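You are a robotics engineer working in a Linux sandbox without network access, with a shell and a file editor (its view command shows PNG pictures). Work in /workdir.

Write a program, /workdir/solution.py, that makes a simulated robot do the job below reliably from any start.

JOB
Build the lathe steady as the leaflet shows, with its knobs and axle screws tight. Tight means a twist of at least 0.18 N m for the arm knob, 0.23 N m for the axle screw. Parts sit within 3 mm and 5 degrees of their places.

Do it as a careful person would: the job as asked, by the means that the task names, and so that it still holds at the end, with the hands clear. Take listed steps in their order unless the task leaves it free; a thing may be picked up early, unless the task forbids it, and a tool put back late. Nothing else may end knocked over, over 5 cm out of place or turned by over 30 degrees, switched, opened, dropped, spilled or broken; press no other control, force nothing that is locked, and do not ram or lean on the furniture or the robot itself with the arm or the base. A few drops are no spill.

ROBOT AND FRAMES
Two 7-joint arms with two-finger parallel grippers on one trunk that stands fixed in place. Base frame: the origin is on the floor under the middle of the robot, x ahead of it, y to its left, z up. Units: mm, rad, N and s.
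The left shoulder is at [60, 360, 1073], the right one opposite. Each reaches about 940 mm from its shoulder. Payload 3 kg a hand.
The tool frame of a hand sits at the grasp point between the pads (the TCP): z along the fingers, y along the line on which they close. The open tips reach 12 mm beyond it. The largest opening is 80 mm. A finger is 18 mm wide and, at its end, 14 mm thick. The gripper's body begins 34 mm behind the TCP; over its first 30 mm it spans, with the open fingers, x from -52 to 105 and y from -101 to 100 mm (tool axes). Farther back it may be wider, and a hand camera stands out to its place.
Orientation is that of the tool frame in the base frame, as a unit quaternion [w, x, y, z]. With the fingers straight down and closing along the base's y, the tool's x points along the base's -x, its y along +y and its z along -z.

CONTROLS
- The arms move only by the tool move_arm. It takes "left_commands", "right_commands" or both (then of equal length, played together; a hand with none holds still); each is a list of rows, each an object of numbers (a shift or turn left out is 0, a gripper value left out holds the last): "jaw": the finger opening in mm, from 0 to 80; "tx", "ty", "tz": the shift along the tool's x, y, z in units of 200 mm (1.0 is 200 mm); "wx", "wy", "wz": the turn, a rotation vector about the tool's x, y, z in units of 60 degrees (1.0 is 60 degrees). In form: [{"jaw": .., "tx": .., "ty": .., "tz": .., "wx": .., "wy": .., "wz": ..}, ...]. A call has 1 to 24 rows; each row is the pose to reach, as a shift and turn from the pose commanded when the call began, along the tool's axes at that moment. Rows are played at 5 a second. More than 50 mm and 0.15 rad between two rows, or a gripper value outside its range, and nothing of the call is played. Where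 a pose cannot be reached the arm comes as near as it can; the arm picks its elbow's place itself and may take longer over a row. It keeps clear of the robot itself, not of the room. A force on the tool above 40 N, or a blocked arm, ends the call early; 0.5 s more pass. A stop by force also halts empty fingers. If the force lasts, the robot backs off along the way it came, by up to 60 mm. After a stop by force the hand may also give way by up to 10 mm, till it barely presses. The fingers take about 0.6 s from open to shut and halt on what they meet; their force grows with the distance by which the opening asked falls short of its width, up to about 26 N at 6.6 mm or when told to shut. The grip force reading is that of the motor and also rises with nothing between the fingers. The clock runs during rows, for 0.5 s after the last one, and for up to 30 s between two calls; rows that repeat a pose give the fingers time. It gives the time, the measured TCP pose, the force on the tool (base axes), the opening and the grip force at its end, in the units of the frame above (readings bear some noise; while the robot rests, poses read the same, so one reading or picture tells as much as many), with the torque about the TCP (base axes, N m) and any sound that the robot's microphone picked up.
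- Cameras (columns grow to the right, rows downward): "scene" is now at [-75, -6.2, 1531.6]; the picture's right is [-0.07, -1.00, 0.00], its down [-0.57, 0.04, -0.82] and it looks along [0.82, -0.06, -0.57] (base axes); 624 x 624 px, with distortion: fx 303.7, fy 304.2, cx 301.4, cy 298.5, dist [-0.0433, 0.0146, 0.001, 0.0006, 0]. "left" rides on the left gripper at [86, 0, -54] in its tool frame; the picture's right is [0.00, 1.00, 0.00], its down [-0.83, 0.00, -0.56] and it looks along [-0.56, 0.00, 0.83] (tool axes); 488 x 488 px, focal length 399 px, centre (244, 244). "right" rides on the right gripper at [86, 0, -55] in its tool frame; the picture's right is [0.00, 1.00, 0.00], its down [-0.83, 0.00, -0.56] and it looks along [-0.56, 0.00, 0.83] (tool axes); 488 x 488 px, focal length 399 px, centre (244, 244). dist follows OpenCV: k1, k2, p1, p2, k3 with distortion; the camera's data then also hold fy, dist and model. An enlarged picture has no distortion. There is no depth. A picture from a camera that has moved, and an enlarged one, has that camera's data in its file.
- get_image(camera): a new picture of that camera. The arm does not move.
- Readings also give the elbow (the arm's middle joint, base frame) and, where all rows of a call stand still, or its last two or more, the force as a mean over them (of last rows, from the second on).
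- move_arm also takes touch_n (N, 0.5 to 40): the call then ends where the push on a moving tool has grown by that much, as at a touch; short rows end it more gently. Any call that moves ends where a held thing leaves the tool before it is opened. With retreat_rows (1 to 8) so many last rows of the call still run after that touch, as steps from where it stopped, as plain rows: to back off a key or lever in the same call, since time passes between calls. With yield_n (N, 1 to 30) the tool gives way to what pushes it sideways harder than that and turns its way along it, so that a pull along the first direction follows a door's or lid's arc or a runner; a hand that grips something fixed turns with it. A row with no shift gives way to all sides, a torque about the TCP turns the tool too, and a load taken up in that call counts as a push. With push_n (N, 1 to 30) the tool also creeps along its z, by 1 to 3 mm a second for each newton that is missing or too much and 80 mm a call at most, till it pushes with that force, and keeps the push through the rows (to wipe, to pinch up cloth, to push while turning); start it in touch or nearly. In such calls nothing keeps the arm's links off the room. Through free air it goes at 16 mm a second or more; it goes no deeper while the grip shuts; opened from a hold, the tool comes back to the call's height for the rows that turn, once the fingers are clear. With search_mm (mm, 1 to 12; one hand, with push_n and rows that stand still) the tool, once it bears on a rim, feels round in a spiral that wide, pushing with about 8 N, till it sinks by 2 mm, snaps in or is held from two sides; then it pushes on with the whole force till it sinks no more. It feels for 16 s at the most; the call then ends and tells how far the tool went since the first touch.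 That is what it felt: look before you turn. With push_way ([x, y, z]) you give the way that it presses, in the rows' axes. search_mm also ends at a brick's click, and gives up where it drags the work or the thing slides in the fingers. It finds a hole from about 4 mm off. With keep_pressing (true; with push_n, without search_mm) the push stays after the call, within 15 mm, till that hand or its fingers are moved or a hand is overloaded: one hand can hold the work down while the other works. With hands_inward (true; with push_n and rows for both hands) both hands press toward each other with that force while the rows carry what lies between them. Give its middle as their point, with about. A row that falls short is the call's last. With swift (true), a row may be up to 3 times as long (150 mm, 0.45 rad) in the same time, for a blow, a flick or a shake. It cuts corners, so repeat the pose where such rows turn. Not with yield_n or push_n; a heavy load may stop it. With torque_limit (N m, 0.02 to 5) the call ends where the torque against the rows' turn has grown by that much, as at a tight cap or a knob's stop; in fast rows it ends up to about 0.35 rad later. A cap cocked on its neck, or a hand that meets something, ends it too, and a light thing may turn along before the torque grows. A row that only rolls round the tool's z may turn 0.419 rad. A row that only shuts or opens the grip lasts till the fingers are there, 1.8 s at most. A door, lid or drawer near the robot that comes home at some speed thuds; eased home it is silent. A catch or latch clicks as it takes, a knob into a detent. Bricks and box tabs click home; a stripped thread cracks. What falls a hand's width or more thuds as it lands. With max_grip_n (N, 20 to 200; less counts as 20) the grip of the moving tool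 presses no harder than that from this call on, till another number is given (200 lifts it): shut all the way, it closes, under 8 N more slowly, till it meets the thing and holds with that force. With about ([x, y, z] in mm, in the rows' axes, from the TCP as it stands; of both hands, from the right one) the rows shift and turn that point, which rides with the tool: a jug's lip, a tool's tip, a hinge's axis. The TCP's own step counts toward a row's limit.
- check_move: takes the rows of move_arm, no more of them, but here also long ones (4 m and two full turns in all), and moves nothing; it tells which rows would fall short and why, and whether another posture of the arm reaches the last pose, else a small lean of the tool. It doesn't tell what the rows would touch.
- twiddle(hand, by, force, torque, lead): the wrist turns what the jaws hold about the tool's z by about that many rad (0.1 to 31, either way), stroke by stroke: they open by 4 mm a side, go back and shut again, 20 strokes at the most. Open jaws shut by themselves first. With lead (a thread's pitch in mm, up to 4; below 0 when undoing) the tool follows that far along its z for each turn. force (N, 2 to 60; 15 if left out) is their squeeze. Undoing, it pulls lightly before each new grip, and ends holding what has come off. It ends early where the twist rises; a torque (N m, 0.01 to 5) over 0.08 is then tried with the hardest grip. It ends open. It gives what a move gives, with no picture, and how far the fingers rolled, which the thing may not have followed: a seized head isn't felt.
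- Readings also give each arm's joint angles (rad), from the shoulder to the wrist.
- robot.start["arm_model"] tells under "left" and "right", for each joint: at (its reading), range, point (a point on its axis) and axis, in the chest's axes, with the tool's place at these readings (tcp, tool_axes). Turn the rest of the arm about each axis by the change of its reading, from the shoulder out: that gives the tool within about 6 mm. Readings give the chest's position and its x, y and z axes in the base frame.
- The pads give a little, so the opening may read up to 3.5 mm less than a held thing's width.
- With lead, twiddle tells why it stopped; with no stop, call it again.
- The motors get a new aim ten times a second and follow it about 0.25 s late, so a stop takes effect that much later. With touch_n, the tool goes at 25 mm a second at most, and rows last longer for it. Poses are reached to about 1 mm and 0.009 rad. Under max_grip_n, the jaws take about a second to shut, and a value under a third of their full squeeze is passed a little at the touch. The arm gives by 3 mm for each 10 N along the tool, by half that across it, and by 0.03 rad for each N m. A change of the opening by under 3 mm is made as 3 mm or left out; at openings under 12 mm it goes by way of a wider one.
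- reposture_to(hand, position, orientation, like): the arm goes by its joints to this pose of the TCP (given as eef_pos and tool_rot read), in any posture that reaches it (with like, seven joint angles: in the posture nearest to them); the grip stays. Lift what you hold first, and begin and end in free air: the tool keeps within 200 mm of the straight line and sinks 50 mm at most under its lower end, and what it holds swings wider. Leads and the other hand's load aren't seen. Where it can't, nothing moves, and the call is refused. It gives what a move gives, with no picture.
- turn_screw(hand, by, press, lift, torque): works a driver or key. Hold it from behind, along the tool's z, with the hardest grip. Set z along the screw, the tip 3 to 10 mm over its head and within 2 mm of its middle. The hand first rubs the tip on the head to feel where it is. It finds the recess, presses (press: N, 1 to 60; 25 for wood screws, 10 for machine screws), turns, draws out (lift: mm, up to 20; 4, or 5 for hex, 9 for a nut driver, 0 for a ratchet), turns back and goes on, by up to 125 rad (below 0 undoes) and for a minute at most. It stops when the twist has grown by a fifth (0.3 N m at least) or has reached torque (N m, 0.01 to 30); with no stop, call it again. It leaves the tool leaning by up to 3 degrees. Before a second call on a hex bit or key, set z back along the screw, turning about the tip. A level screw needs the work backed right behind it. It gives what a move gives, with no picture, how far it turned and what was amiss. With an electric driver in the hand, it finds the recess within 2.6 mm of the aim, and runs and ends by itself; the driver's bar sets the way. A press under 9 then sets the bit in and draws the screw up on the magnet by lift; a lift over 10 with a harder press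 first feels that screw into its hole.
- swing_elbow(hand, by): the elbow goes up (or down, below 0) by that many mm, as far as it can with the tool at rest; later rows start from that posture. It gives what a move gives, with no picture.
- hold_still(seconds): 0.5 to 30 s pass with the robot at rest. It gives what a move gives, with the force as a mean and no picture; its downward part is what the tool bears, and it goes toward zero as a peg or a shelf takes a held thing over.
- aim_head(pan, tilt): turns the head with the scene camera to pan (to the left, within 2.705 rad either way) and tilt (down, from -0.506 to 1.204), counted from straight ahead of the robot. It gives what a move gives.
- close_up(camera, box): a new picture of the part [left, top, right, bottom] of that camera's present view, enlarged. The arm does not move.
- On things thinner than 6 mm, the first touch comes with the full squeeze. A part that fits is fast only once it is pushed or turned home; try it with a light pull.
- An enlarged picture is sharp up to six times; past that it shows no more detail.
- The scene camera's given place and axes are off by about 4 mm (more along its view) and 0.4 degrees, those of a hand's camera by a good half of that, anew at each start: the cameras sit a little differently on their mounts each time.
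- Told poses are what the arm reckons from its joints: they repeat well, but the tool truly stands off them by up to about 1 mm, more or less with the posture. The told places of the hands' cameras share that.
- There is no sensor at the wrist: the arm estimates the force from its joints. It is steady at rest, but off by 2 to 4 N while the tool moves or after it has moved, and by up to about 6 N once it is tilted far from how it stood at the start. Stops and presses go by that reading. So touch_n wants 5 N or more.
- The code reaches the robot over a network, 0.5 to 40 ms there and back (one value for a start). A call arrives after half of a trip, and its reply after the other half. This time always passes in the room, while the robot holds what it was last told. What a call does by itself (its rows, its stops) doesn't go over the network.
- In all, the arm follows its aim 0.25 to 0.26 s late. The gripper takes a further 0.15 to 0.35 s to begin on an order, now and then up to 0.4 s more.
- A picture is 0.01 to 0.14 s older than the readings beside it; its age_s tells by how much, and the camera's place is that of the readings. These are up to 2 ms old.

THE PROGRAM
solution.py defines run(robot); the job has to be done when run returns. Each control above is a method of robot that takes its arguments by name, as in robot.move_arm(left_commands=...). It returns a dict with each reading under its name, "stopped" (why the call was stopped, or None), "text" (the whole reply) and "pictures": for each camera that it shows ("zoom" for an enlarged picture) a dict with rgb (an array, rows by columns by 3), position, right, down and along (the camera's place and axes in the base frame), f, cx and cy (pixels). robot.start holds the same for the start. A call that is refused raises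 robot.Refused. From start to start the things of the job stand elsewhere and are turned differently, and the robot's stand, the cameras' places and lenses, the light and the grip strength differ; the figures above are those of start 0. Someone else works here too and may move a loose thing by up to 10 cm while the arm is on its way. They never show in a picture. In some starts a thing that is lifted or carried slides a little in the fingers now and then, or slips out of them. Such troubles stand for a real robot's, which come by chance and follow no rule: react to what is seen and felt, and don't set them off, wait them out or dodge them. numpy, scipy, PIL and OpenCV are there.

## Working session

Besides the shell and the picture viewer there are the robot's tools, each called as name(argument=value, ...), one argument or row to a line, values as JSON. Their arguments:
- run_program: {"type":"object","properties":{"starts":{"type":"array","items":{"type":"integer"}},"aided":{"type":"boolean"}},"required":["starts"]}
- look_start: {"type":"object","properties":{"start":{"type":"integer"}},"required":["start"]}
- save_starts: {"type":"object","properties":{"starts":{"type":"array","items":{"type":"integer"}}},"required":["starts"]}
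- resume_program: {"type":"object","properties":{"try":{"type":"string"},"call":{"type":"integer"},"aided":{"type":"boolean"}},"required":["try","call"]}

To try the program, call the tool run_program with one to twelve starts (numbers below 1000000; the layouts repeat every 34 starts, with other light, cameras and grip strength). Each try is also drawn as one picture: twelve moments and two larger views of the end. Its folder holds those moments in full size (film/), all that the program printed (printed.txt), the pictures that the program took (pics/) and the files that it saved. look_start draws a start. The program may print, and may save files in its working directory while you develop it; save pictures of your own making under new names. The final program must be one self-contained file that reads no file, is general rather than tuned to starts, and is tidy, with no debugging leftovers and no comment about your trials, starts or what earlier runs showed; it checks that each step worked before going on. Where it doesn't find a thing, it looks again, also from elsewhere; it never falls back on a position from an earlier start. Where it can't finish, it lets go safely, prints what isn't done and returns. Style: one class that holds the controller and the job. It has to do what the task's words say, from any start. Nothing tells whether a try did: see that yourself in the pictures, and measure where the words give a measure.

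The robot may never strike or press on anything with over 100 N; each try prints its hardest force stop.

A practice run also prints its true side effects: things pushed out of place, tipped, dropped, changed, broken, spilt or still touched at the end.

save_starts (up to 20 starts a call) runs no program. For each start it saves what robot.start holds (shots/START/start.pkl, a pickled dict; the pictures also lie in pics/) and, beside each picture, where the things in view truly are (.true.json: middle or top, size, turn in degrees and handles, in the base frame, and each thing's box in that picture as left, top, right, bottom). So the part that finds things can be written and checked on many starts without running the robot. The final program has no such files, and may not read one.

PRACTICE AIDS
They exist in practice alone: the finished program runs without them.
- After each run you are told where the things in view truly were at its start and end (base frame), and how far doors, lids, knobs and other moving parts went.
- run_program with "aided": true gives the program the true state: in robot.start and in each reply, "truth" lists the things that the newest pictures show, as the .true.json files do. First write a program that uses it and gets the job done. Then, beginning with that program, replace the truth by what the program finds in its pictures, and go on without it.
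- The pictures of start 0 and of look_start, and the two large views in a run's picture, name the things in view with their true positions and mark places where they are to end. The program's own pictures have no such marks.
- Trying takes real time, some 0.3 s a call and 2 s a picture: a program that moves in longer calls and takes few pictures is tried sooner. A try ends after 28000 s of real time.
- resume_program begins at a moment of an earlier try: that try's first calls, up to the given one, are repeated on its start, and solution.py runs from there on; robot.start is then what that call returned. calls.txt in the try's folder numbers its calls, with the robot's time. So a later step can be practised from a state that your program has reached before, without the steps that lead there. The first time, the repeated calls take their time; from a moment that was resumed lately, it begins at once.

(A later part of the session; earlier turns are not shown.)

```bash
cd /workdir && ls && ls src && wc -l src/*.py *.py && cat src/a_geo.py
```

```text
all_truth.txt
base0.py
cal.py
cam.py
cams0.pkl
collect.py
dat.py
det.py
dev.py
exp.py
kin.py
last.sh
lib0.py
meas.py
meas2.py
meas3.py
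meas4.py
meas5.py
mk.sh
mont.py
pics
runs
shots
solution.py
src
start0
xb.py
a_geo.py
b_models.py
c_fit.py
d_space.py
e_find.py
   159 src/a_geo.py
    81 src/b_models.py
   227 src/c_fit.py
    95 src/d_space.py
   208 src/e_find.py
    48 base0.py
    44 cal.py
    12 cam.py
    56 collect.py
    38 dat.py
    26 det.py
    20 dev.py
    22 exp.py
    49 kin.py
     0 lib0.py
    50 meas.py
    12 meas2.py
    21 meas3.py
    22 meas4.py
    40 meas5.py
    10 mont.py
   584 solution.py
    83 xb.py
  1907 total
"""Builds the lathe steady shown on the leaflet with a two-armed robot.

Units are mm, rad, N and s. A pose is a 4 x 4 matrix; a part's own z axis
points up when the part is mounted, and its origin lies on its lowest face.
"""
from types import SimpleNamespace as Bag

import cv2
import numpy as np
from scipy.optimize import least_squares
from scipy.spatial.transform import Rotation

deg = np.radians
UP = np.array([0.0, 0.0, 1.0])
HANDS = ("left", "right")


# ---------------------------------------------------------------- poses

def unit(v):
    v = np.asarray(v, float)
    return v / (np.linalg.norm(v) + 1e-12)


def units(vectors):
    return vectors / (np.linalg.norm(vectors, axis=-1, keepdims=True) + 1e-9)


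def ramp(values, low, high):
    return np.clip((values - low) / (high - low), 0, 1)


def turn(vector):
    """Rotation matrix of a rotation vector."""
    return cv2.Rodrigues(np.asarray(vector, float))[0]


def turn_vector(matrix):
    return Rotation.from_matrix(matrix).as_rotvec()


def heading(angle):
    return np.array([np.cos(angle), np.sin(angle), 0.0])


def bearing(v):
    return float(np.arctan2(v[1], v[0]))


def wrap(angle, period=2 * np.pi):
    return (angle + period / 2) % period - period / 2


def angle_between(a, b):
    return float(np.arccos(np.clip(unit(a) @ unit(b), -1, 1)))


def pose(position=(0, 0, 0), rotation=None):
    result = np.eye(4)
    result[:3, 3] = position
    if rotation is not None:
        result[:3, :3] = rotation
    return result


def level_pose(position, yaw=0.0):
    return pose(position, turn(UP * yaw))


def apply(frame, points):
    return np.asarray(points, float) @ frame[:3, :3].T + frame[:3, 3]


def inverse(frame):
    return pose(-frame[:3, :3].T @ frame[:3, 3], frame[:3, :3].T)


def shifted(frame, shift):
    return pose(frame[:3, 3] + shift, frame[:3, :3])


def turned(frame, vector, about):
    """The frame turned by a rotation vector about a point."""
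    rotation = turn(vector)
    return pose(about + rotation @ (frame[:3, 3] - about), rotation @ frame[:3, :3])


def swing(a, b):
    """Rotation vector of the shortest turn from direction a to direction b."""
    axis = np.cross(a, b)
    if np.linalg.norm(axis) < 1e-9:
        axis = np.cross(a, [0.6, 0.8, 0.1])
    return unit(axis) * angle_between(a, b)


def blend(a, b, share):
    """The pose that lies a share of the way from a to b."""
    spin = turn_vector(b[:3, :3] @ a[:3, :3].T)
    return pose(a[:3, 3] + share * (b[:3, 3] - a[:3, 3]), turn(spin * share) @ a[:3, :3])


def tool_pose(position, yaw, lean=0.0, toward=0.0):
    """Fingers down with the camera on the side of yaw + pi, then leaned so
    that the fingers point a little toward the bearing `toward`."""
    tip = turn(np.cross(heading(toward), UP) * lean)
    return pose(position, tip @ turn(UP * yaw) @ np.diag([-1.0, 1.0, -1.0]))


# ---------------------------------------------------------------- solids

def circle(radius, z, centre=(0, 0), corners=32):
    a = np.arange(corners) * 2 * np.pi / corners
    return np.c_[centre[0] + radius * np.cos(a), centre[1] + radius * np.sin(a), np.full(corners, float(z))]


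def rectangle(length, width, z, centre=(0, 0)):
    signs = np.array([[1, 1], [-1, 1], [-1, -1], [1, -1]])
    return np.c_[signs * [length / 2, width / 2] + centre, np.full(4, float(z))]


def cylinder(radius, low, high, centre=(0, 0), chamfer=0.0, corners=32):
    rings = [(radius - chamfer, low), (radius, low + chamfer), (radius, high - chamfer), (radius - chamfer, high)]
    cloud = np.vstack([circle(r, z, centre, corners) for r, z in rings[:None if chamfer else 0] or rings[1:3]])
    return Bag(round=True, frame=pose([*centre, (low + high) / 2]), cloud=cloud, bore=0.0,
               half=np.array([radius, radius, (high - low) / 2]))


def block(length, width, low, high, centre=(0, 0), yaw=0.0):
    frame = level_pose([*centre, (low + high) / 2], yaw)
    half = np.array([length, width, high - low]) / 2
    cloud = apply(frame, np.vstack([rectangle(length, width, z) for z in (-half[2], half[2])]))
    return Bag(round=False, frame=frame, cloud=cloud, half=half)


def placed(frame, solid):
    return Bag(**{**vars(solid), "frame": frame @ solid.frame, "cloud": apply(frame, solid.cloud)})


def shell(low, high, spacing):
    """Points on the surface of a box."""
    axes = [np.linspace(a, b, int(np.ceil((b - a) / spacing)) + 1) for a, b in zip(low, high)]
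    points = np.stack(np.meshgrid(*axes), -1).reshape(-1, 3)
    return points[(np.isclose(points, low) | np.isclose(points, high)).any(1)]


def skin(solid):
    """Points on the surface of a solid."""
    points = shell(-solid.half, solid.half, max(3.0, solid.half.max() / 12))
    if solid.round:
        across = np.abs(points[:, :2]).max(1) / (np.hypot(*points[:, :2].T) + 1e-9)
        points[:, :2] *= across[:, None]
    return apply(solid.frame, points)


def layer(*solids, dark=False, marks=()):
    """Solids of one colour. Marks are the outlines of openings: (polygon, direction that it faces)."""
    return Bag(solids=solids, dark=dark, marks=marks)
```

```bash
cd /workdir && cat src/b_models.py src/c_fit.py
```

```text
# ---------------------------------------------------------------- the parts

RING_TOP, STUD_TOP, STUD_RADIUS, SLOT, HOLE = 18.0, 46.0, 104.0, 17.0, -45.0
STUDS = deg([0, 120, 240])
BOARD_TOP, KEY_BLOCK = 9.0, np.array([110.0, -290.0, 45.0])


def hollow(solid, bore):
    return Bag(**{**vars(solid), "bore": bore})


def rounded(length, width, low, high, radius):
    cuts = np.array([[0, 1, 1], [1, 0, 1], [1, 1, 0], [0.42, 0.42, 0.42]]) * radius
    cloud = np.vstack([block(length - 2 * x, width - 2 * y, low + z, high - z).cloud for x, y, z in cuts])
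    return Bag(**{**vars(block(length, width, low, high)), "cloud": cloud})


def cone(narrow, wide, low, high):
    return Bag(**{**vars(cylinder(wide, low, high)), "cloud": np.vstack([circle(narrow, low), circle(wide, high)])})


def opening(radius, z, centre=(0, 0), facing=UP):
    return circle(radius, z, centre), facing


def model(*layers, height):
    solids = [solid for part in layers for solid in part.solids]
    return Bag(layers=layers, solids=solids, height=height, middle=UP * height / 2,
               skin=np.vstack([skin(solid) for solid in solids]))


MODELS = {
    "board": model(
        layer(block(305, 795, -0.1, 0), dark=True),
        layer(block(160, 24, 0, 12, (-50, -292)), block(160, 24, 0, 28, (-50, -355)),
              marks=[opening(radius, z, (x, y)) for x in (-115, -50, 15)
                     for radius, z, y in ((5.4, 12, -292), (3.3, 28, -355))]),
        layer(block(36, 40, 0, KEY_BLOCK[2], KEY_BLOCK[:2]), marks=[opening(3.8, KEY_BLOCK[2], KEY_BLOCK[:2])]),
        height=0),
    "ring": model(
        layer(hollow(cylinder(125, 0, RING_TOP), 66), block(60, 140, 0, RING_TOP, (-120, 0)),
              marks=[(circle(67.5, RING_TOP, corners=64), UP)]),
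        layer(*[block(44, 6.5, RING_TOP, RING_TOP + 3.6, (heading(a) * 96.6 + heading(a + np.pi / 2) * side)[:2], a)
                for a in STUDS for side in (-18, 18)], dark=True),
        layer(*[cylinder(3, RING_TOP, STUD_TOP, heading(a)[:2] * STUD_RADIUS, 0.8) for a in STUDS],
              *[cylinder(4, RING_TOP, RING_TOP + 16, (-134, y), 0.9) for y in (-40, 40)]),
        height=36),
    "foot": model(
        layer(block(120, 28, 0, 30), marks=[opening(4.3, z, (x, 0), UP * np.sign(z - 1))
                                            for x in (-40, 40) for z in (0, 30)]),
        height=30),
    "arm": model(
        layer(block(118, 28, 0, 12), marks=[opening(5.3, 12, (HOLE, 0)), (rectangle(23, 6.9, 12, (SLOT, 0)), UP)]),
        height=12),
    "washer": model(
        layer(cylinder(13, 0, 9, chamfer=0.5), marks=[opening(3.4, 8.6), opening(3.4, 0.4, facing=-UP)]),
        height=9),
    "knob": model(
        layer(cylinder(7, 0, 9, chamfer=0.5)),
        layer(cylinder(12.7, 9, 22, chamfer=1),
              *[cylinder(4.4, 9, 22, heading(a)[:2] * 11.4, 1, 16) for a in deg(np.arange(0, 360, 60))], dark=True),
        height=22),
    "axle": model(
        layer(cylinder(5, 0, 6, chamfer=0.5), cylinder(9, 6, 11, chamfer=0.6), cylinder(6, 11, 30, chamfer=0.6),
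              marks=[opening(3.1, 29.2)]),
        height=30),
    "wheel": model(
        layer(cylinder(19, 0.4, 17.6, chamfer=2, corners=28),
              marks=[opening(6.25, 17.5), opening(6.25, 0.5, facing=-UP)]),
        height=18),
    "screw": model(
        layer(cylinder(2.85, 0, 35.5, chamfer=0.9), cylinder(8.9, 35.5, 36.8), cylinder(4.8, 36.8, 42, chamfer=0.4),
              dark=True),
        height=42),
    "key": model(
        layer(cylinder(2.5, 0, 76), dark=True),
        layer(cone(4.1, 7.9, 76, 92), rounded(75.5, 19.8, 92, 114, 3)),
        height=114),
}


# ---------------------------------------------------------------- pictures

def project(shot, points):
    local = (np.asarray(points, float) - shot.frame[:3, 3]) @ shot.frame[:3, :3]
    return local[..., :2] / np.maximum(local[..., 2:], 1e-3) * shot.f + shot.centre


def unproject(shot, pixels, z):
    """Where the rays through pixels meet the level z."""
    flat = (np.asarray(pixels, float) - shot.centre) / shot.f
    rays = np.concatenate([flat, np.ones_like(flat[..., :1])], -1) @ shot.frame[:3, :3].T
    return shot.frame[:3, 3] + rays * (z - shot.frame[2, 3]) / np.minimum(rays[..., 2:], -1e-3)


def scale_at(shot, point):
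    """Pixels per mm at a point."""
    return shot.f / max((point - shot.frame[:3, 3]) @ shot.frame[:3, 2], 1.0)


def sample(image, pixels):
    pixels = np.asarray(pixels, np.float32)
    return cv2.remap(image, pixels[..., 0], pixels[..., 1], cv2.INTER_LINEAR, borderMode=cv2.BORDER_REPLICATE)


def hull(pixels):
    """Indices of the convex hull, running so that (dy, -dx) points outward."""
    return cv2.convexHull(pixels.astype(np.float32), returnPoints=False)[:, 0]


def depth_inside(polygon, pixels):
    """How far pixels lie inside a convex polygon."""
    along = np.roll(polygon, -1, 0) - polygon
    outward = along[:, ::-1] * [1, -1] / (np.hypot(*along.T)[:, None] + 1e-9)
    return ((polygon * outward).sum(1) - pixels @ outward.T).min(1)


def paint(mask, pixels, value=1):
    corners = cv2.convexHull(np.round(np.clip(pixels, -3e3, 3e3) * 16).astype(np.int32))
    cv2.fillConvexPoly(mask, corners, value, cv2.LINE_8, 4)


def trace(points, pixels, spacing):
    """Evenly spaced samples of a closed outline: points, pixels and outward normals."""
    along = np.roll(pixels, -1, 0) - pixels
    lengths = np.hypot(*along.T) + 1e-9
    ends = np.cumsum(lengths)
    steps = np.linspace(0, ends[-1], int(np.clip(ends[-1] / spacing, 8, 400)), endpoint=False) + 0.01
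    edge = np.minimum(np.searchsorted(ends, steps), len(ends) - 1)
    share = (1 - (ends[edge] - steps) / lengths[edge])[:, None]
    spots = points[edge] + share * (np.roll(points, -1, 0) - points)[edge]
    return spots, pixels[edge] + share * along[edge], along[edge][:, ::-1] * [1, -1] / lengths[edge, None]


def in_sight(shot, points):
    """Which points the picture shows: inside it, and behind neither the hand nor the shot's screen of heights."""
    pixels = project(shot, points)
    seen = ((pixels > 3) & (pixels < shot.size - 4)).all(1)
    seen[seen] = shot.free[tuple(np.rint(pixels[seen]).astype(int).T[::-1])] > 0
    if shot.screen is not None:
        rays = points[seen, None] + units(shot.frame[:3, 3] - points[seen])[:, None] * np.arange(4, 130, 5)[:, None]
        seen[seen] = (rays[..., 2] > height_at(shot.screen, rays) - 2).all(1)
    return seen


def outline(shot, layers, frame, spacing):
    """The visible outline of a model: points (in its frame), normals (in the picture), dark inside or not."""
    eye = apply(inverse(frame), shot.frame[:3, 3])
    covers, found = [], []
    for part in reversed(layers):
        loops = [(solid.cloud, part.dark) for solid in part.solids]
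        loops += [(points, True) for points, facing in part.marks if unit(eye - points[0]) @ facing > 0.25]
        shapes = []
        for points, _ in loops:
            pixels = project(shot, apply(frame, points))
            order = hull(pixels)
            shapes.append((points[order], pixels[order]))
        bodies = [pixels for _, pixels in shapes[:len(part.solids)]]
        for index, (points, corners) in enumerate(shapes):
            spots, pixels, normals = trace(points, corners, spacing)
            seen = np.ones(len(spots), bool)
            for other in covers:
                seen &= depth_inside(other, pixels) < -2.0
            if index < len(bodies):
                for other in bodies[:index] + bodies[index + 1:]:
                    seen &= depth_inside(other, pixels) < -0.3
            found.append(np.c_[spots, normals, np.full(len(spots), loops[index][1])][seen])
        covers += bodies
    found = np.vstack(found)
    found = found[in_sight(shot, apply(frame, found[:, :3]))]
    return found[:, :3], found[:, 3:5], found[:, 5] > 0


def edge_strength(step, dark):
    """Strength of colour steps (outside minus inside); around a dark thing only a rise counts."""
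    return np.where(dark, np.maximum(step.mean(-1), 0), np.sqrt((step ** 2).mean(-1)))


def find_edges(shot, pixels, normals, dark, reach):
    """Offset along each normal, and strength, of the best edge within reach."""
    stride = max(0.5, reach / 8)
    width = max(2, int(round(0.8 / stride)))
    count = int(np.ceil(reach / stride)) + 1
    offsets = np.arange(-count - width, count + width + 1) * stride
    line = pixels[:, None] + offsets[:, None] * normals[:, None]
    across = normals[:, None, ::-1] * [1, -1] * max(1.0, stride)
    profile = sum(sample(shot.image, line + k * across) for k in (-1, 0, 1)) / 3
    profile = cv2.blur(profile, (3, 1))
    strength = edge_strength(profile[:, 2 * width:] - profile[:, :-2 * width], dark[:, None])
    offsets = offsets[width:-width]
    before, here, after = strength[:, :-2], strength[:, 1:-1], strength[:, 2:]
    merit = np.sqrt(here) * ((here >= before) & (here > after)) * np.exp(-0.7 * (offsets[1:-1] / reach) ** 2)
    rows, best = np.arange(len(pixels)), merit.argmax(1)
    a, b, c = before[rows, best], here[rows, best], after[rows, best]
    fine = np.clip(0.5 * (a - c) / np.minimum(a - 2 * b + c, -1e-6), -0.5, 0.5)
    return offsets[best + 1] + fine * stride, b * (merit[rows, best] > 0)


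def best_shift(shot, pixels, normals, dark, reach):
    """The shift in the picture, within reach, that lays an outline best on edges."""
    stride = max(1.0, reach / 9)
    grid = np.arange(-9, 10) * stride
    shifts = np.stack(np.meshgrid(grid, grid), -1).reshape(-1, 2)
    shifts = shifts[np.hypot(*shifts.T) <= reach + 0.01]
    few = slice(None, None, max(1, len(pixels) // 150))
    spots, span = pixels[few] + shifts[:, None], normals[few] * max(1.5, stride)
    strength = edge_strength(sample(shot.image, spots + span) - sample(shot.image, spots - span), dark[few])
    merit = (strength / (strength + 20)).mean(1) * (1 - 0.1 * (np.hypot(*shifts.T) / reach) ** 2)
    return shifts[merit.argmax()]


def fit(shots, layers, frame, doubt, reach, middle=(0, 0, 0)):
    """Lays a model on the edges of pictures, starting from a pose.

    doubt holds the standard deviations of that pose (shifts along and turns
    about the base axes), reach how far (mm) the outline may have to move.
    """
    start, doubt = frame, np.maximum(np.asarray(doubt, float), 1e-5)
    prior = np.diag(doubt ** -2.0)
    result = Bag(pose=frame, match=0.0, pairs=[], seen=0)
    for stage, share in enumerate((1.0, 0.45, 0.45, 0.25, 0.15, 0.1, 0.0, 0.0)):
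        centre = apply(frame, middle)
        rows, misses, weights, widths, hits, result.pairs = [], [], [], [], [], []
        for shot in shots:
            scale = scale_at(shot, centre)
            points, normals, dark = outline(shot, layers, frame, max(3.0, 0.8 * scale))
            if len(points) < 8:
                continue
            world = apply(frame, points)
            pixels = project(shot, world)
            span = max(2.0, 0.35 * scale, share * reach * scale)
            if stage == 0:
                offsets = normals @ best_shift(shot, pixels, normals, dark, span)
                strength = np.full(len(points), 30.0)
            else:
                offsets, strength = find_edges(shot, pixels, normals, dark, span)
            depth = (world - shot.frame[:3, 3]) @ shot.frame[:3, 2]
            slope = np.c_[normals * shot.f, -((pixels - shot.centre) * normals).sum(1)] / depth[:, None]
            slope = slope @ shot.frame[:3, :3].T
            noise = max(0.5, 0.12 * scale, 0.3 * span if stage else 0) * np.sqrt(max(1, len(points) / 40))
            sure = strength ** 2 / (strength ** 2 + 10 ** 2)
            rows.append(np.c_[slope, np.cross(world - centre, slope) * (stage > 0)] / noise)
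            misses.append(offsets / noise)
            weights.append(sure)
            widths.append(np.full(len(points), (0.4 if stage else 9) * span / noise))
            hits.append(sure * (np.abs(offsets) < max(1.2, 0.3 * scale)))
            result.pairs.append((shot, points, pixels + offsets[:, None] * normals, normals, sure))
        if not rows:
            return Bag(pose=start, match=0.0, pairs=[], seen=0)
        rows, misses, weights, widths, hits = map(np.concatenate, (rows, misses, weights, widths, hits))
        gone = np.r_[centre - apply(start, middle), turn_vector(frame[:3, :3] @ start[:3, :3].T)]
        step = np.zeros(6)
        for _ in range(4):
            weight = weights / (1 + ((misses - rows @ step) / widths) ** 2) ** 2
            step = np.linalg.solve(rows.T @ (rows * weight[:, None]) + prior, rows.T @ (weight * misses) - prior @ gone)
        frame = shifted(turned(frame, step[3:], centre), step[:3])
        result.pose, result.match, result.seen = frame, float(hits.mean()), len(hits)
    return result


def stitch(tiles):
    """One picture of four (in reading order), with their exposures matched at the seams."""
    def matched(first, second, axis):
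        a, b = np.take(first, [-2, -1], axis).reshape(-1, 3), np.take(second, [0, 1], axis).reshape(-1, 3)
        clipped = np.maximum(a, b).max(1) > 248
        usable = ~clipped if clipped.mean() < 0.9 else clipped
        gain = np.sqrt(np.median((a[usable] + 1) / (b[usable] + 1), 0))
        return np.concatenate([first / gain, second * gain], axis)
    return matched(matched(*tiles[:2], 1), matched(*tiles[2:], 1), 0)


def pad_edges(shot, mount):
    """The borders between each white finger and its dark pad: points (tool frame), pixels, normals, weights."""
    shot, found = Bag(**{**vars(shot), "frame": mount}), []
    for side in (1, -1):
        lines = np.array([np.linspace([8.5, 9.4, -3], [8.5, 9.4, 5], 9), np.linspace([6, 8, -6.1], [-5, 8, -6.1], 9)])
        lines = (lines + [0, shot.jaw / 2, 0]) * [1, side, 1]
        pixels = project(shot, lines)
        along = pixels[:, -1] - pixels[:, 0]
        normals = np.repeat(side * along[:, ::-1] * [1, -1] / np.hypot(*along.T)[:, None], 9, 0)
        pixels, dark = pixels.reshape(-1, 2), np.ones(18, bool)
        for reach in (30, 6):
            pixels = pixels + best_shift(shot, pixels, normals, dark, reach)
        offsets, strength = find_edges(shot, pixels, normals, dark, 3)
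        found.append((lines.reshape(-1, 3), pixels + offsets[:, None] * normals, normals, (strength > 25) * 1.0))
    return found


def calibrate(fits, mount):
    """The camera's true pose on the hand, from fits of the ring at rest and from the pads in those pictures."""
    pairs = [found.pairs[0] for found in fits]
    pads = [edges for shot, *_ in pairs for edges in pad_edges(shot, mount)]

    def corrected(frame, change):
        return frame @ pose(change[:3], turn(change[3:] / 1000))

    def misses(change):
        camera, ring = corrected(mount, change[:6]), corrected(fits[0].pose, change[6:])
        sets = [(inverse(shot.tool) @ ring, points, pixels, normals, sure * np.sqrt(40 / len(sure)))
                for shot, points, pixels, normals, sure in pairs] + [(np.eye(4), *edges) for edges in pads]
        lens = Bag(frame=camera, f=pairs[0][0].f, centre=pairs[0][0].centre)
        return np.concatenate([((project(lens, apply(frame, points)) - pixels) * normals).sum(1) * weights
                               for frame, points, pixels, normals, weights in sets] + [change[:3] / 6, change[3:6] / 12])

    best = least_squares(misses, np.zeros(12), loss="cauchy", f_scale=0.7)
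    return Bag(mount=corrected(mount, best.x[:6]), ring=corrected(fits[0].pose, best.x[6:]), error=np.median(np.abs(best.fun)))
```

```bash
cd /workdir && cat src/d_space.py src/e_find.py
```

```text
# ---------------------------------------------------------------- reach

SHOULDERS = {"left": np.array([60.0, 360.0, 1073.0]), "right": np.array([60.0, -360.0, 1073.0])}
SIDES = {"left": 1, "right": -1}
UPPER_ARM, FOREARM, FOREARM_KINK, WRIST_OFFSET, HAND_LENGTH = 326.6, 392.8, 0.212, 88.0, 207.0
ROLL_MIDDLE, ROLL_RANGE = -0.785, 2.862


def posture(hand, frames):
    """Shoulder-to-wrist distance, wrist bend and last joint's angle for tool poses, with the elbow up."""
    axis = frames[..., :3, 2]
    back = frames[..., :3, 3] - HAND_LENGTH * axis - SHOULDERS[hand]
    forearm = units(back * [1, 1, 0])
    for _ in range(4):
        offset = units(forearm - (forearm * axis).sum(-1, keepdims=True) * axis)
        wrist = back - WRIST_OFFSET * offset
        stretch = np.linalg.norm(wrist, axis=-1, keepdims=True)
        corner = np.arccos(np.clip((stretch ** 2 + FOREARM ** 2 - UPPER_ARM ** 2) / (2 * stretch * FOREARM), -1, 1))
        pitch = np.arcsin(wrist[..., 2:] / stretch) - corner - FOREARM_KINK
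        forearm = np.cos(pitch) * units(wrist * [1, 1, 0]) + np.sin(pitch) * UP
    roll = np.arctan2(-(offset * frames[..., :3, 1]).sum(-1), -(offset * frames[..., :3, 0]).sum(-1))
    bend = np.arccos(np.clip((forearm * axis).sum(-1), -1, 1))
    return stretch[..., 0], bend, ROLL_MIDDLE + wrap(SIDES[hand] * roll - ROLL_MIDDLE)


def strain(hand, frames):
    """Cost of coming near the arm's limits; infinite beyond them."""
    stretch, bend, roll = posture(hand, frames)
    nearness = np.maximum([(stretch - 685) / 22, (0.7 - bend) / 0.3, (np.abs(roll - ROLL_MIDDLE) - 2.3) / 0.4], 0)
    return np.where(nearness.max(0) > 1, np.inf, (nearness ** 2).sum(0))


def attitude(frame):
    """The yaw and the lean (as a level vector) that give this frame through tool_pose."""
    tilt = swing(-UP, frame[:3, 2])
    return bearing(-(turn(-tilt) @ frame[:3, 0])), np.cross(UP, tilt)


def sweep(hand, start, end, roll):
    """Closely spaced tool poses from start to end, turning the way round that the last joint allows."""
    (yaw, lean), (last_yaw, last_lean) = attitude(start), attitude(end)
    outward = [bearing(frame[:3, 3] - SHOULDERS[hand]) for frame in (start, end)]
    expected = SIDES[hand] * (posture(hand, end)[2] - roll) + outward[1] - outward[0]
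    spin, tip, way = expected + wrap(last_yaw - yaw - expected), last_lean - lean, end[:3, 3] - start[:3, 3]
    count = 4 * int(max(1, np.ceil(np.linalg.norm(way) / 45), np.ceil((abs(spin) + np.linalg.norm(tip)) / 0.13)))
    return np.array([tool_pose(start[:3, 3] + share * way, yaw + share * spin, np.linalg.norm(lean + share * tip),
                               bearing(lean + share * tip)) for share in np.linspace(0, 1, count + 1)])


# ---------------------------------------------------------------- free space

MAP_CORNER, MAP_SIZE = np.array([400, -900]), (800, 1700)


HAND = np.vstack([shell((-20, -100, -104), (20, 100, -34), 14), shell((-52, -16, -80), (-31, 16, -42), 11),
                  shell((24, -14, -80), (70, 14, -62), 14), shell((70, -15, -78), (103, 15, -44), 11),
                  *[circle(44 if z > -150 else 58, z, corners=20) for z in range(-105, -280, -18)]])


def fingers(gap):
    points = shell((-9, 0, -34), (9, 14, 12), 4.7)
    points[:, 1] = gap / 2 + points[:, 1] * (1 + np.maximum(-8 - points[:, 2], 0) * 0.8 / 14)
    return np.vstack([points, points * [1, -1, 1]])


def build_up(heights, solids):
    """A copy of a height map with solids standing on it."""
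    heights = heights.copy()
    for solid in solids:
        corners = solid.cloud[:, :2] - MAP_CORNER
        low = np.clip(corners.min(0).astype(int) - 2, 0, np.array(MAP_SIZE) - 1)
        high = np.clip(corners.max(0).astype(int) + 3, low + 1, MAP_SIZE)
        mask = np.zeros(high - low, np.uint8)
        paint(mask, (corners - low)[:, ::-1])
        if getattr(solid, "bore", 0):
            paint(mask, (apply(solid.frame, circle(solid.bore, 0))[:, :2] - MAP_CORNER - low)[:, ::-1], 0)
        patch = heights[low[0]:high[0], low[1]:high[1]]
        patch[mask > 0] = np.maximum(patch[mask > 0], solid.cloud[:, 2].max())
    return heights


def widen(heights, margin):
    return cv2.dilate(heights, cv2.getStructuringElement(cv2.MORPH_ELLIPSE, (2 * margin + 1,) * 2))


def height_at(heights, points):
    cells = np.clip(np.rint(points[..., :2] - MAP_CORNER).astype(int), 0, np.array(MAP_SIZE) - 1)
    return heights[cells[..., 0], cells[..., 1]]


def headroom(heights, frames, points):
    """How far points that ride on frames stay above a height map."""
    world = points @ np.swapaxes(frames[..., :3, :3], -1, -2) + frames[..., None, :3, 3]
    return (world[..., 2] - height_at(heights, world)).min(-1)

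# ---------------------------------------------------------------- finding things

def plan_view(shot, image, middle, span, step):
    """A square of the level through middle, seen from straight above (rows along x), and its points."""
    ticks = np.arange(-span, span + 1, step)
    points = middle + np.stack([*np.meshgrid(ticks, ticks, indexing="ij"), np.zeros((len(ticks),) * 2)], -1)
    return sample(image, project(shot, points)), points


def find_ring(shot, layers, level):
    """The fit of the ring, which is sought as a bright band between a dark bore and a dark surround."""
    grey = cv2.GaussianBlur(shot.image.mean(-1), (0, 0), 1.5 * scale_at(shot, unproject(shot, shot.centre, level)))
    grey = np.minimum(grey, np.percentile(grey, 70))
    view, points = plan_view(shot, grey, unproject(shot, shot.centre, level + RING_TOP), 330, 3)
    radius = np.hypot(*np.meshgrid(*[np.arange(-141, 142, 3)] * 2))
    bands = [(radius > low) & (radius < high) for low, high in ((69, 122), (45, 62), (130, 142))]
    pattern = sum(weight * band / band.sum() for weight, band in zip((2, -1, -1), bands))
    centre = points.reshape(-1, 3)[cv2.filter2D(view, -1, pattern).argmax()] - UP * RING_TOP
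    ring = fit([shot], [layer(MODELS["ring"].solids[0])], pose(centre), [8, 8, 5, 0, 0, 0], 10).pose
    bright = np.array([[x, y, RING_TOP] for x in (-132, -144) for y in np.linspace(-62, 62, 6)])
    dim = np.vstack([bright * [0, 1, 1] - [160, 0, 0], [[-130, 80, RING_TOP], [-130, -80, RING_TOP]],
                     *[solid.cloud[4:] * 0.7 + solid.frame[:3, 3] * 0.3 for solid in MODELS["ring"].layers[1].solids]])
    frames = [ring @ level_pose((0, 0, 0), yaw) for yaw in deg(np.arange(0, 360, 2))]
    merit = [np.subtract(*[sample(grey, project(shot, apply(frame, spots))[None]).mean() for spots in (bright, dim)])
             for frame in frames]
    return max((fit([shot], layers, frames[(np.argmax(merit) + third) % 180], [3, 3, 4, 0, 0, 0.05], 5)
                for third in (0, 60, 120)), key=lambda found: found.match)


COUNTS = {"arm": 3, "foot": 1, "wheel": 3, "knob": 3, "axle": 3, "screw": 3, "washer": 3}
BARS = ("arm", "foot")
REST_TILTS = {"arm": [0], "foot": [0], "washer": [0, 90], "wheel": [0, 90], "knob": [0, 53, 90, 180],
              "axle": [0, 99, 180], "screw": [80, 180]}


def tones(shot, ground, level):
    """Log colours, freed of exposure and cast so that the mat, which lies at `level`, reads zero."""
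    logs = np.log(cv2.GaussianBlur(shot.image, (0, 0), 1) + 4)
    grid = np.stack(np.meshgrid(*[np.linspace(4, side - 5, 30) for side in shot.size]), -1)
    heights = height_at(ground, unproject(shot, grid, level))
    usable = (sample(shot.free, grid) > 0) & (np.abs(heights - level) < 35)
    expected = np.where(np.abs(heights - level)[..., None] < 1, 0, [0.74, 0.65, 0.63])
    offsets = (sample(logs, grid) - expected)[usable if usable.any() else ...]
    return logs - np.median(offsets.reshape(-1, 3), 0).astype(np.float32)


def likeness(kind, logs):
    """How well colours (see tones) suit a kind of part, from 0 to 1."""
    red, green, blue = np.moveaxis(logs, -1, 0)
    light, warmth, hue = logs.mean(-1), red - blue, red - 2 * green + blue
    if kind in ("knob", "screw"):
        return ramp(-light, 0.15, 0.55) * (1 - ramp(warmth, 0.25, 0.5))
    if kind == "washer":
        return ramp(light, 0.1, 0.85) * (1 - ramp(warmth, 0.2, 0.4))
    if kind == "key":
        return ramp(-warmth, 0.25, 0.5)
    if kind in BARS:
        return ramp(warmth, 0.22, 0.36) * (0.6 + 0.4 * ramp(hue if kind == "arm" else -hue, -0.03, 0.03))
    return ramp(warmth, 0.3, 0.55) * (1 - 0.6 * ramp(hue, -0.1, 0.0) * (kind == "axle"))


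def colour_share(kind, shots, frame):
    """How much of a part's place in the pictures has the part's colour."""
    solids = MODELS[kind].layers[-1].solids
    points = apply(frame, np.vstack([0.8 * skin(solid)[::3] + 0.2 * solid.frame[:3, 3] for solid in solids]))
    shown = [sample(shot.tones, project(shot, points)[None])[0][in_sight(shot, points)] for shot in shots]
    return float(likeness(kind, np.vstack(shown)).mean()) if sum(map(len, shown)) else 0.0


def centred(kind, centre, rotation):
    return pose(centre - rotation @ MODELS[kind].middle, rotation)


def centre_of(thing):
    return apply(thing.pose, MODELS[thing.kind].middle)


def tilt_of(frame):
    return angle_between(frame[:3, 2], UP)


def lowered(kind, frame, ground):
    """The frame moved up or down till the part touches the ground."""
    return shifted(frame, -UP * headroom(ground, frame, MODELS[kind].skin))


def rest_attitudes(kind, tilt, step):
    """Rotations of a part that lies on a level surface with this tilt, every so many degrees around."""
    spin = turn(UP * deg(30 if kind == "knob" else 0))
    span = 360 if tilt % 180 or kind in BARS else 60 if kind == "knob" else 1
    return [turn(UP * yaw) @ turn([0, deg(tilt), 0]) @ spin for yaw in deg(np.arange(0, span, step))]


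def snapped(kind, frame, ground):
    """The pose of rest on level ground that a measured pose stands for, or None if it leans on something."""
    tilt = min(REST_TILTS[kind], key=lambda rest: abs(deg(rest) - tilt_of(frame)))
    axis = heading(bearing(frame[:3, 2])) * np.sin(deg(tilt)) + UP * np.cos(deg(tilt))
    rest = lowered(kind, turned(frame, swing(frame[:3, 2], axis), apply(frame, MODELS[kind].middle)), ground)
    points = apply(rest, MODELS[kind].skin)
    feet = points[points[:, 2] < points[:, 2].min() + 0.8]
    borne = feet[feet[:, 2] - height_at(ground, feet) < 1.2]
    sunk = abs(apply(rest, MODELS[kind].middle)[2] - apply(frame, MODELS[kind].middle)[2])
    if abs(deg(tilt) - tilt_of(frame)) > (0.06 if kind in BARS else 0.17) or sunk > 4:
        return None
    return rest if len(borne) > (0.8 if tilt % 180 else 0.4) * len(feet) else None


def examine(kind, shots, frame, ground, reach, loose=0.2):
    """Fits a loose part near a pose and rates the outcome. `loose` is the doubt about its tilt and heading."""
    shape = MODELS[kind]
    tip = min(loose, 0.06) if kind in BARS else loose
    found = fit(shots, shape.layers, frame, [reach, reach, 1.5 + 5 * tip, tip, tip, max(loose, 0.05)], reach, shape.middle)
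    rest = snapped(kind, found.pose, ground)
    if rest is not None:
        found = fit(shots, shape.layers, rest, [2, 2, 0.4, 0, 0, 0.1], 2.0, shape.middle)
    afloat = abs(headroom(ground, found.pose, shape.skin))
    colour = colour_share(kind, shots, found.pose)
    merit = found.match * min(1.0, found.seen / 25) * ramp(colour, 0.1, 0.6) - 0.03 * min(5.0, max(0.0, afloat - 2.5))
    return Bag(kind=kind, pose=found.pose, flat=rest is not None, merit=float(merit), match=found.match, colour=colour)


def stencil(kind, rotation, step):
    """A filter that answers to a part's outline as seen from above."""
    half = int((70 if kind in BARS else 32) / step)
    frame, body = centred(kind, np.zeros(3), rotation), np.zeros((2 * half + 1,) * 2, np.uint8)
    for solid in MODELS[kind].solids:
        paint(body, apply(frame, solid.cloud)[:, 1::-1] / step + half)
    around = cv2.dilate(body, np.ones((7, 7), np.uint8)).astype(np.float32) - body
    if kind == "washer" and rotation[2, 2] > 0.9:
        body[half - 1:half + 2, half - 1:half + 2], around[half - 1:half + 2, half - 1:half + 2] = 0, 14
    return (body / body.sum() - around / around.sum()).astype(np.float32)


def mosaic(shots, middle, step):
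    """The colours of the level through `middle` from above, each point from the camera nearest over it."""
    ticks = np.arange(-230, 231, step), np.arange(-700, 701, step)
    points = middle + np.stack([*np.meshgrid(*ticks, indexing="ij"), np.zeros([len(t) for t in ticks])], -1)
    view, nearest = np.zeros(points.shape, np.float32), np.full(points.shape[:2], np.inf)
    for shot in shots:
        pixels, aside = project(shot, points), np.abs(points[..., 1] - shot.frame[1, 3])
        better = ((pixels > 0) & (pixels < shot.size - 1)).all(-1) & (sample(shot.free, pixels) > 0) & (aside < nearest)
        view[better], nearest[better] = sample(shot.tones, pixels)[better], aside[better]
    return Bag(tones=view, points=points, seen=np.isfinite(nearest), step=step)


def guesses(kind, centre, rotations, ground):
    """Poses worth fitting for a part at a place: as it would lie flat, and as it would lean on a step there."""
    frames = [lowered(kind, centred(kind, centre, rotation), ground) for rotation in rotations]
    tips = [heading(a) * tip for a in deg(np.arange(0, 360, 30)) for tip in deg([5, 10, 20, 30, 42])]
    for frame in frames[:2]:
        middle = apply(frame, MODELS[kind].middle)
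        if np.ptp(height_at(ground, apply(frame, MODELS[kind].skin * [1.2, 1.2, 1]))) > 2:
            leaning = np.array([turned(frame, tip, middle) for tip in tips])
            lowest = np.argsort(-headroom(ground, leaning, MODELS[kind].skin))
            frames += [lowered(kind, leaning[index], ground) for index in lowest[[0, 3]]]
    return frames


def find_parts(kind, wanted, shots, view, ground, taken):
    """The best `wanted` loose parts of a kind. `taken` masks the places in the view that are accounted for."""
    rotations = [rotation for tilt in REST_TILTS[kind]
                 for rotation in rest_attitudes(kind, tilt, 10 if kind in BARS else 15)]
    evidence = (likeness(kind, view.tones) * ~taken).astype(np.float32)
    answers = np.array([cv2.filter2D(evidence, -1, stencil(kind, rotation, view.step)) for rotation in rotations])
    best, found = answers.max(0) * (view.seen & ~taken), []
    for _ in range(wanted + 6):
        peak = np.unravel_index(best.argmax(), best.shape)
        if best[peak] < 0.1 or sum(thing.merit > 0.6 for thing in found) >= wanted:
            break
        patch = tuple(slice(max(0, index - 3), index + 4) for index in peak)
        near = answers[(slice(None), *patch)].reshape(len(rotations), -1)
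        order = np.argsort(-near.max(1))
        upright = [index for index in order if rotations[index][2, 2] > 0.9][:1]
        chosen = list(dict.fromkeys([*order[:1], *upright, *order[1:2 if kind in BARS else 4]]))
        centre = view.points[patch].reshape(-1, 3)[near[chosen[0]].argmax()]
        eye = min((shot.frame[:3, 3] for shot in shots), key=lambda place: abs(place[1] - centre[1]))
        centre = centre + (eye - centre) * (height_at(ground, centre) + 8 - centre[2]) / (eye - centre)[2]
        facing = [shot for shot in shots if in_sight(shot, centre[None] + UP * 12)[0]] or shots
        thing = max((examine(kind, facing, frame, ground, 5.0)
                     for frame in guesses(kind, centre, [rotations[index] for index in chosen], ground)),
                    key=lambda thing: thing.merit)
        best[np.linalg.norm(view.points - view.points[peak], axis=-1) < 12] = 0
        if thing.merit > 0.3:
            best[footprint(thing, view, 5)] = 0
            if all(np.linalg.norm(centre_of(thing) - centre_of(other)) > 9 for other in found):
                found.append(thing)
    return sorted(found, key=lambda thing: -thing.merit)[:wanted]


def footprint(thing, view, margin):
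    """The mask of a thing in a view from above."""
    mask = np.zeros(view.seen.shape, np.uint8)
    for solid in MODELS[thing.kind].solids:
        paint(mask, (apply(thing.pose, solid.cloud) - view.points[0, 0])[:, 1::-1] / view.step)
    return widen(mask, int(np.ceil(margin / view.step))) > 0


def bench_heights(board):
    """Height map of the bench and the board, with a wall where the leaflet stands and blocks for other things."""
    solids = [block(900, 1500, -50, -BOARD_TOP, (255, 0)), block(310, 800, -BOARD_TOP, 0), *MODELS["board"].solids[1:],
              block(200, 760, 0, 300, (285, 0)), block(200, 220, 0, 25, (262, 555)), block(200, 220, 0, 25, (262, -555))]
    return build_up(np.zeros(MAP_SIZE, np.float32), [placed(board, solid) for solid in solids])


def solids_of(things):
    return [placed(thing.pose, solid) for thing in things for solid in MODELS[thing.kind].solids]
```

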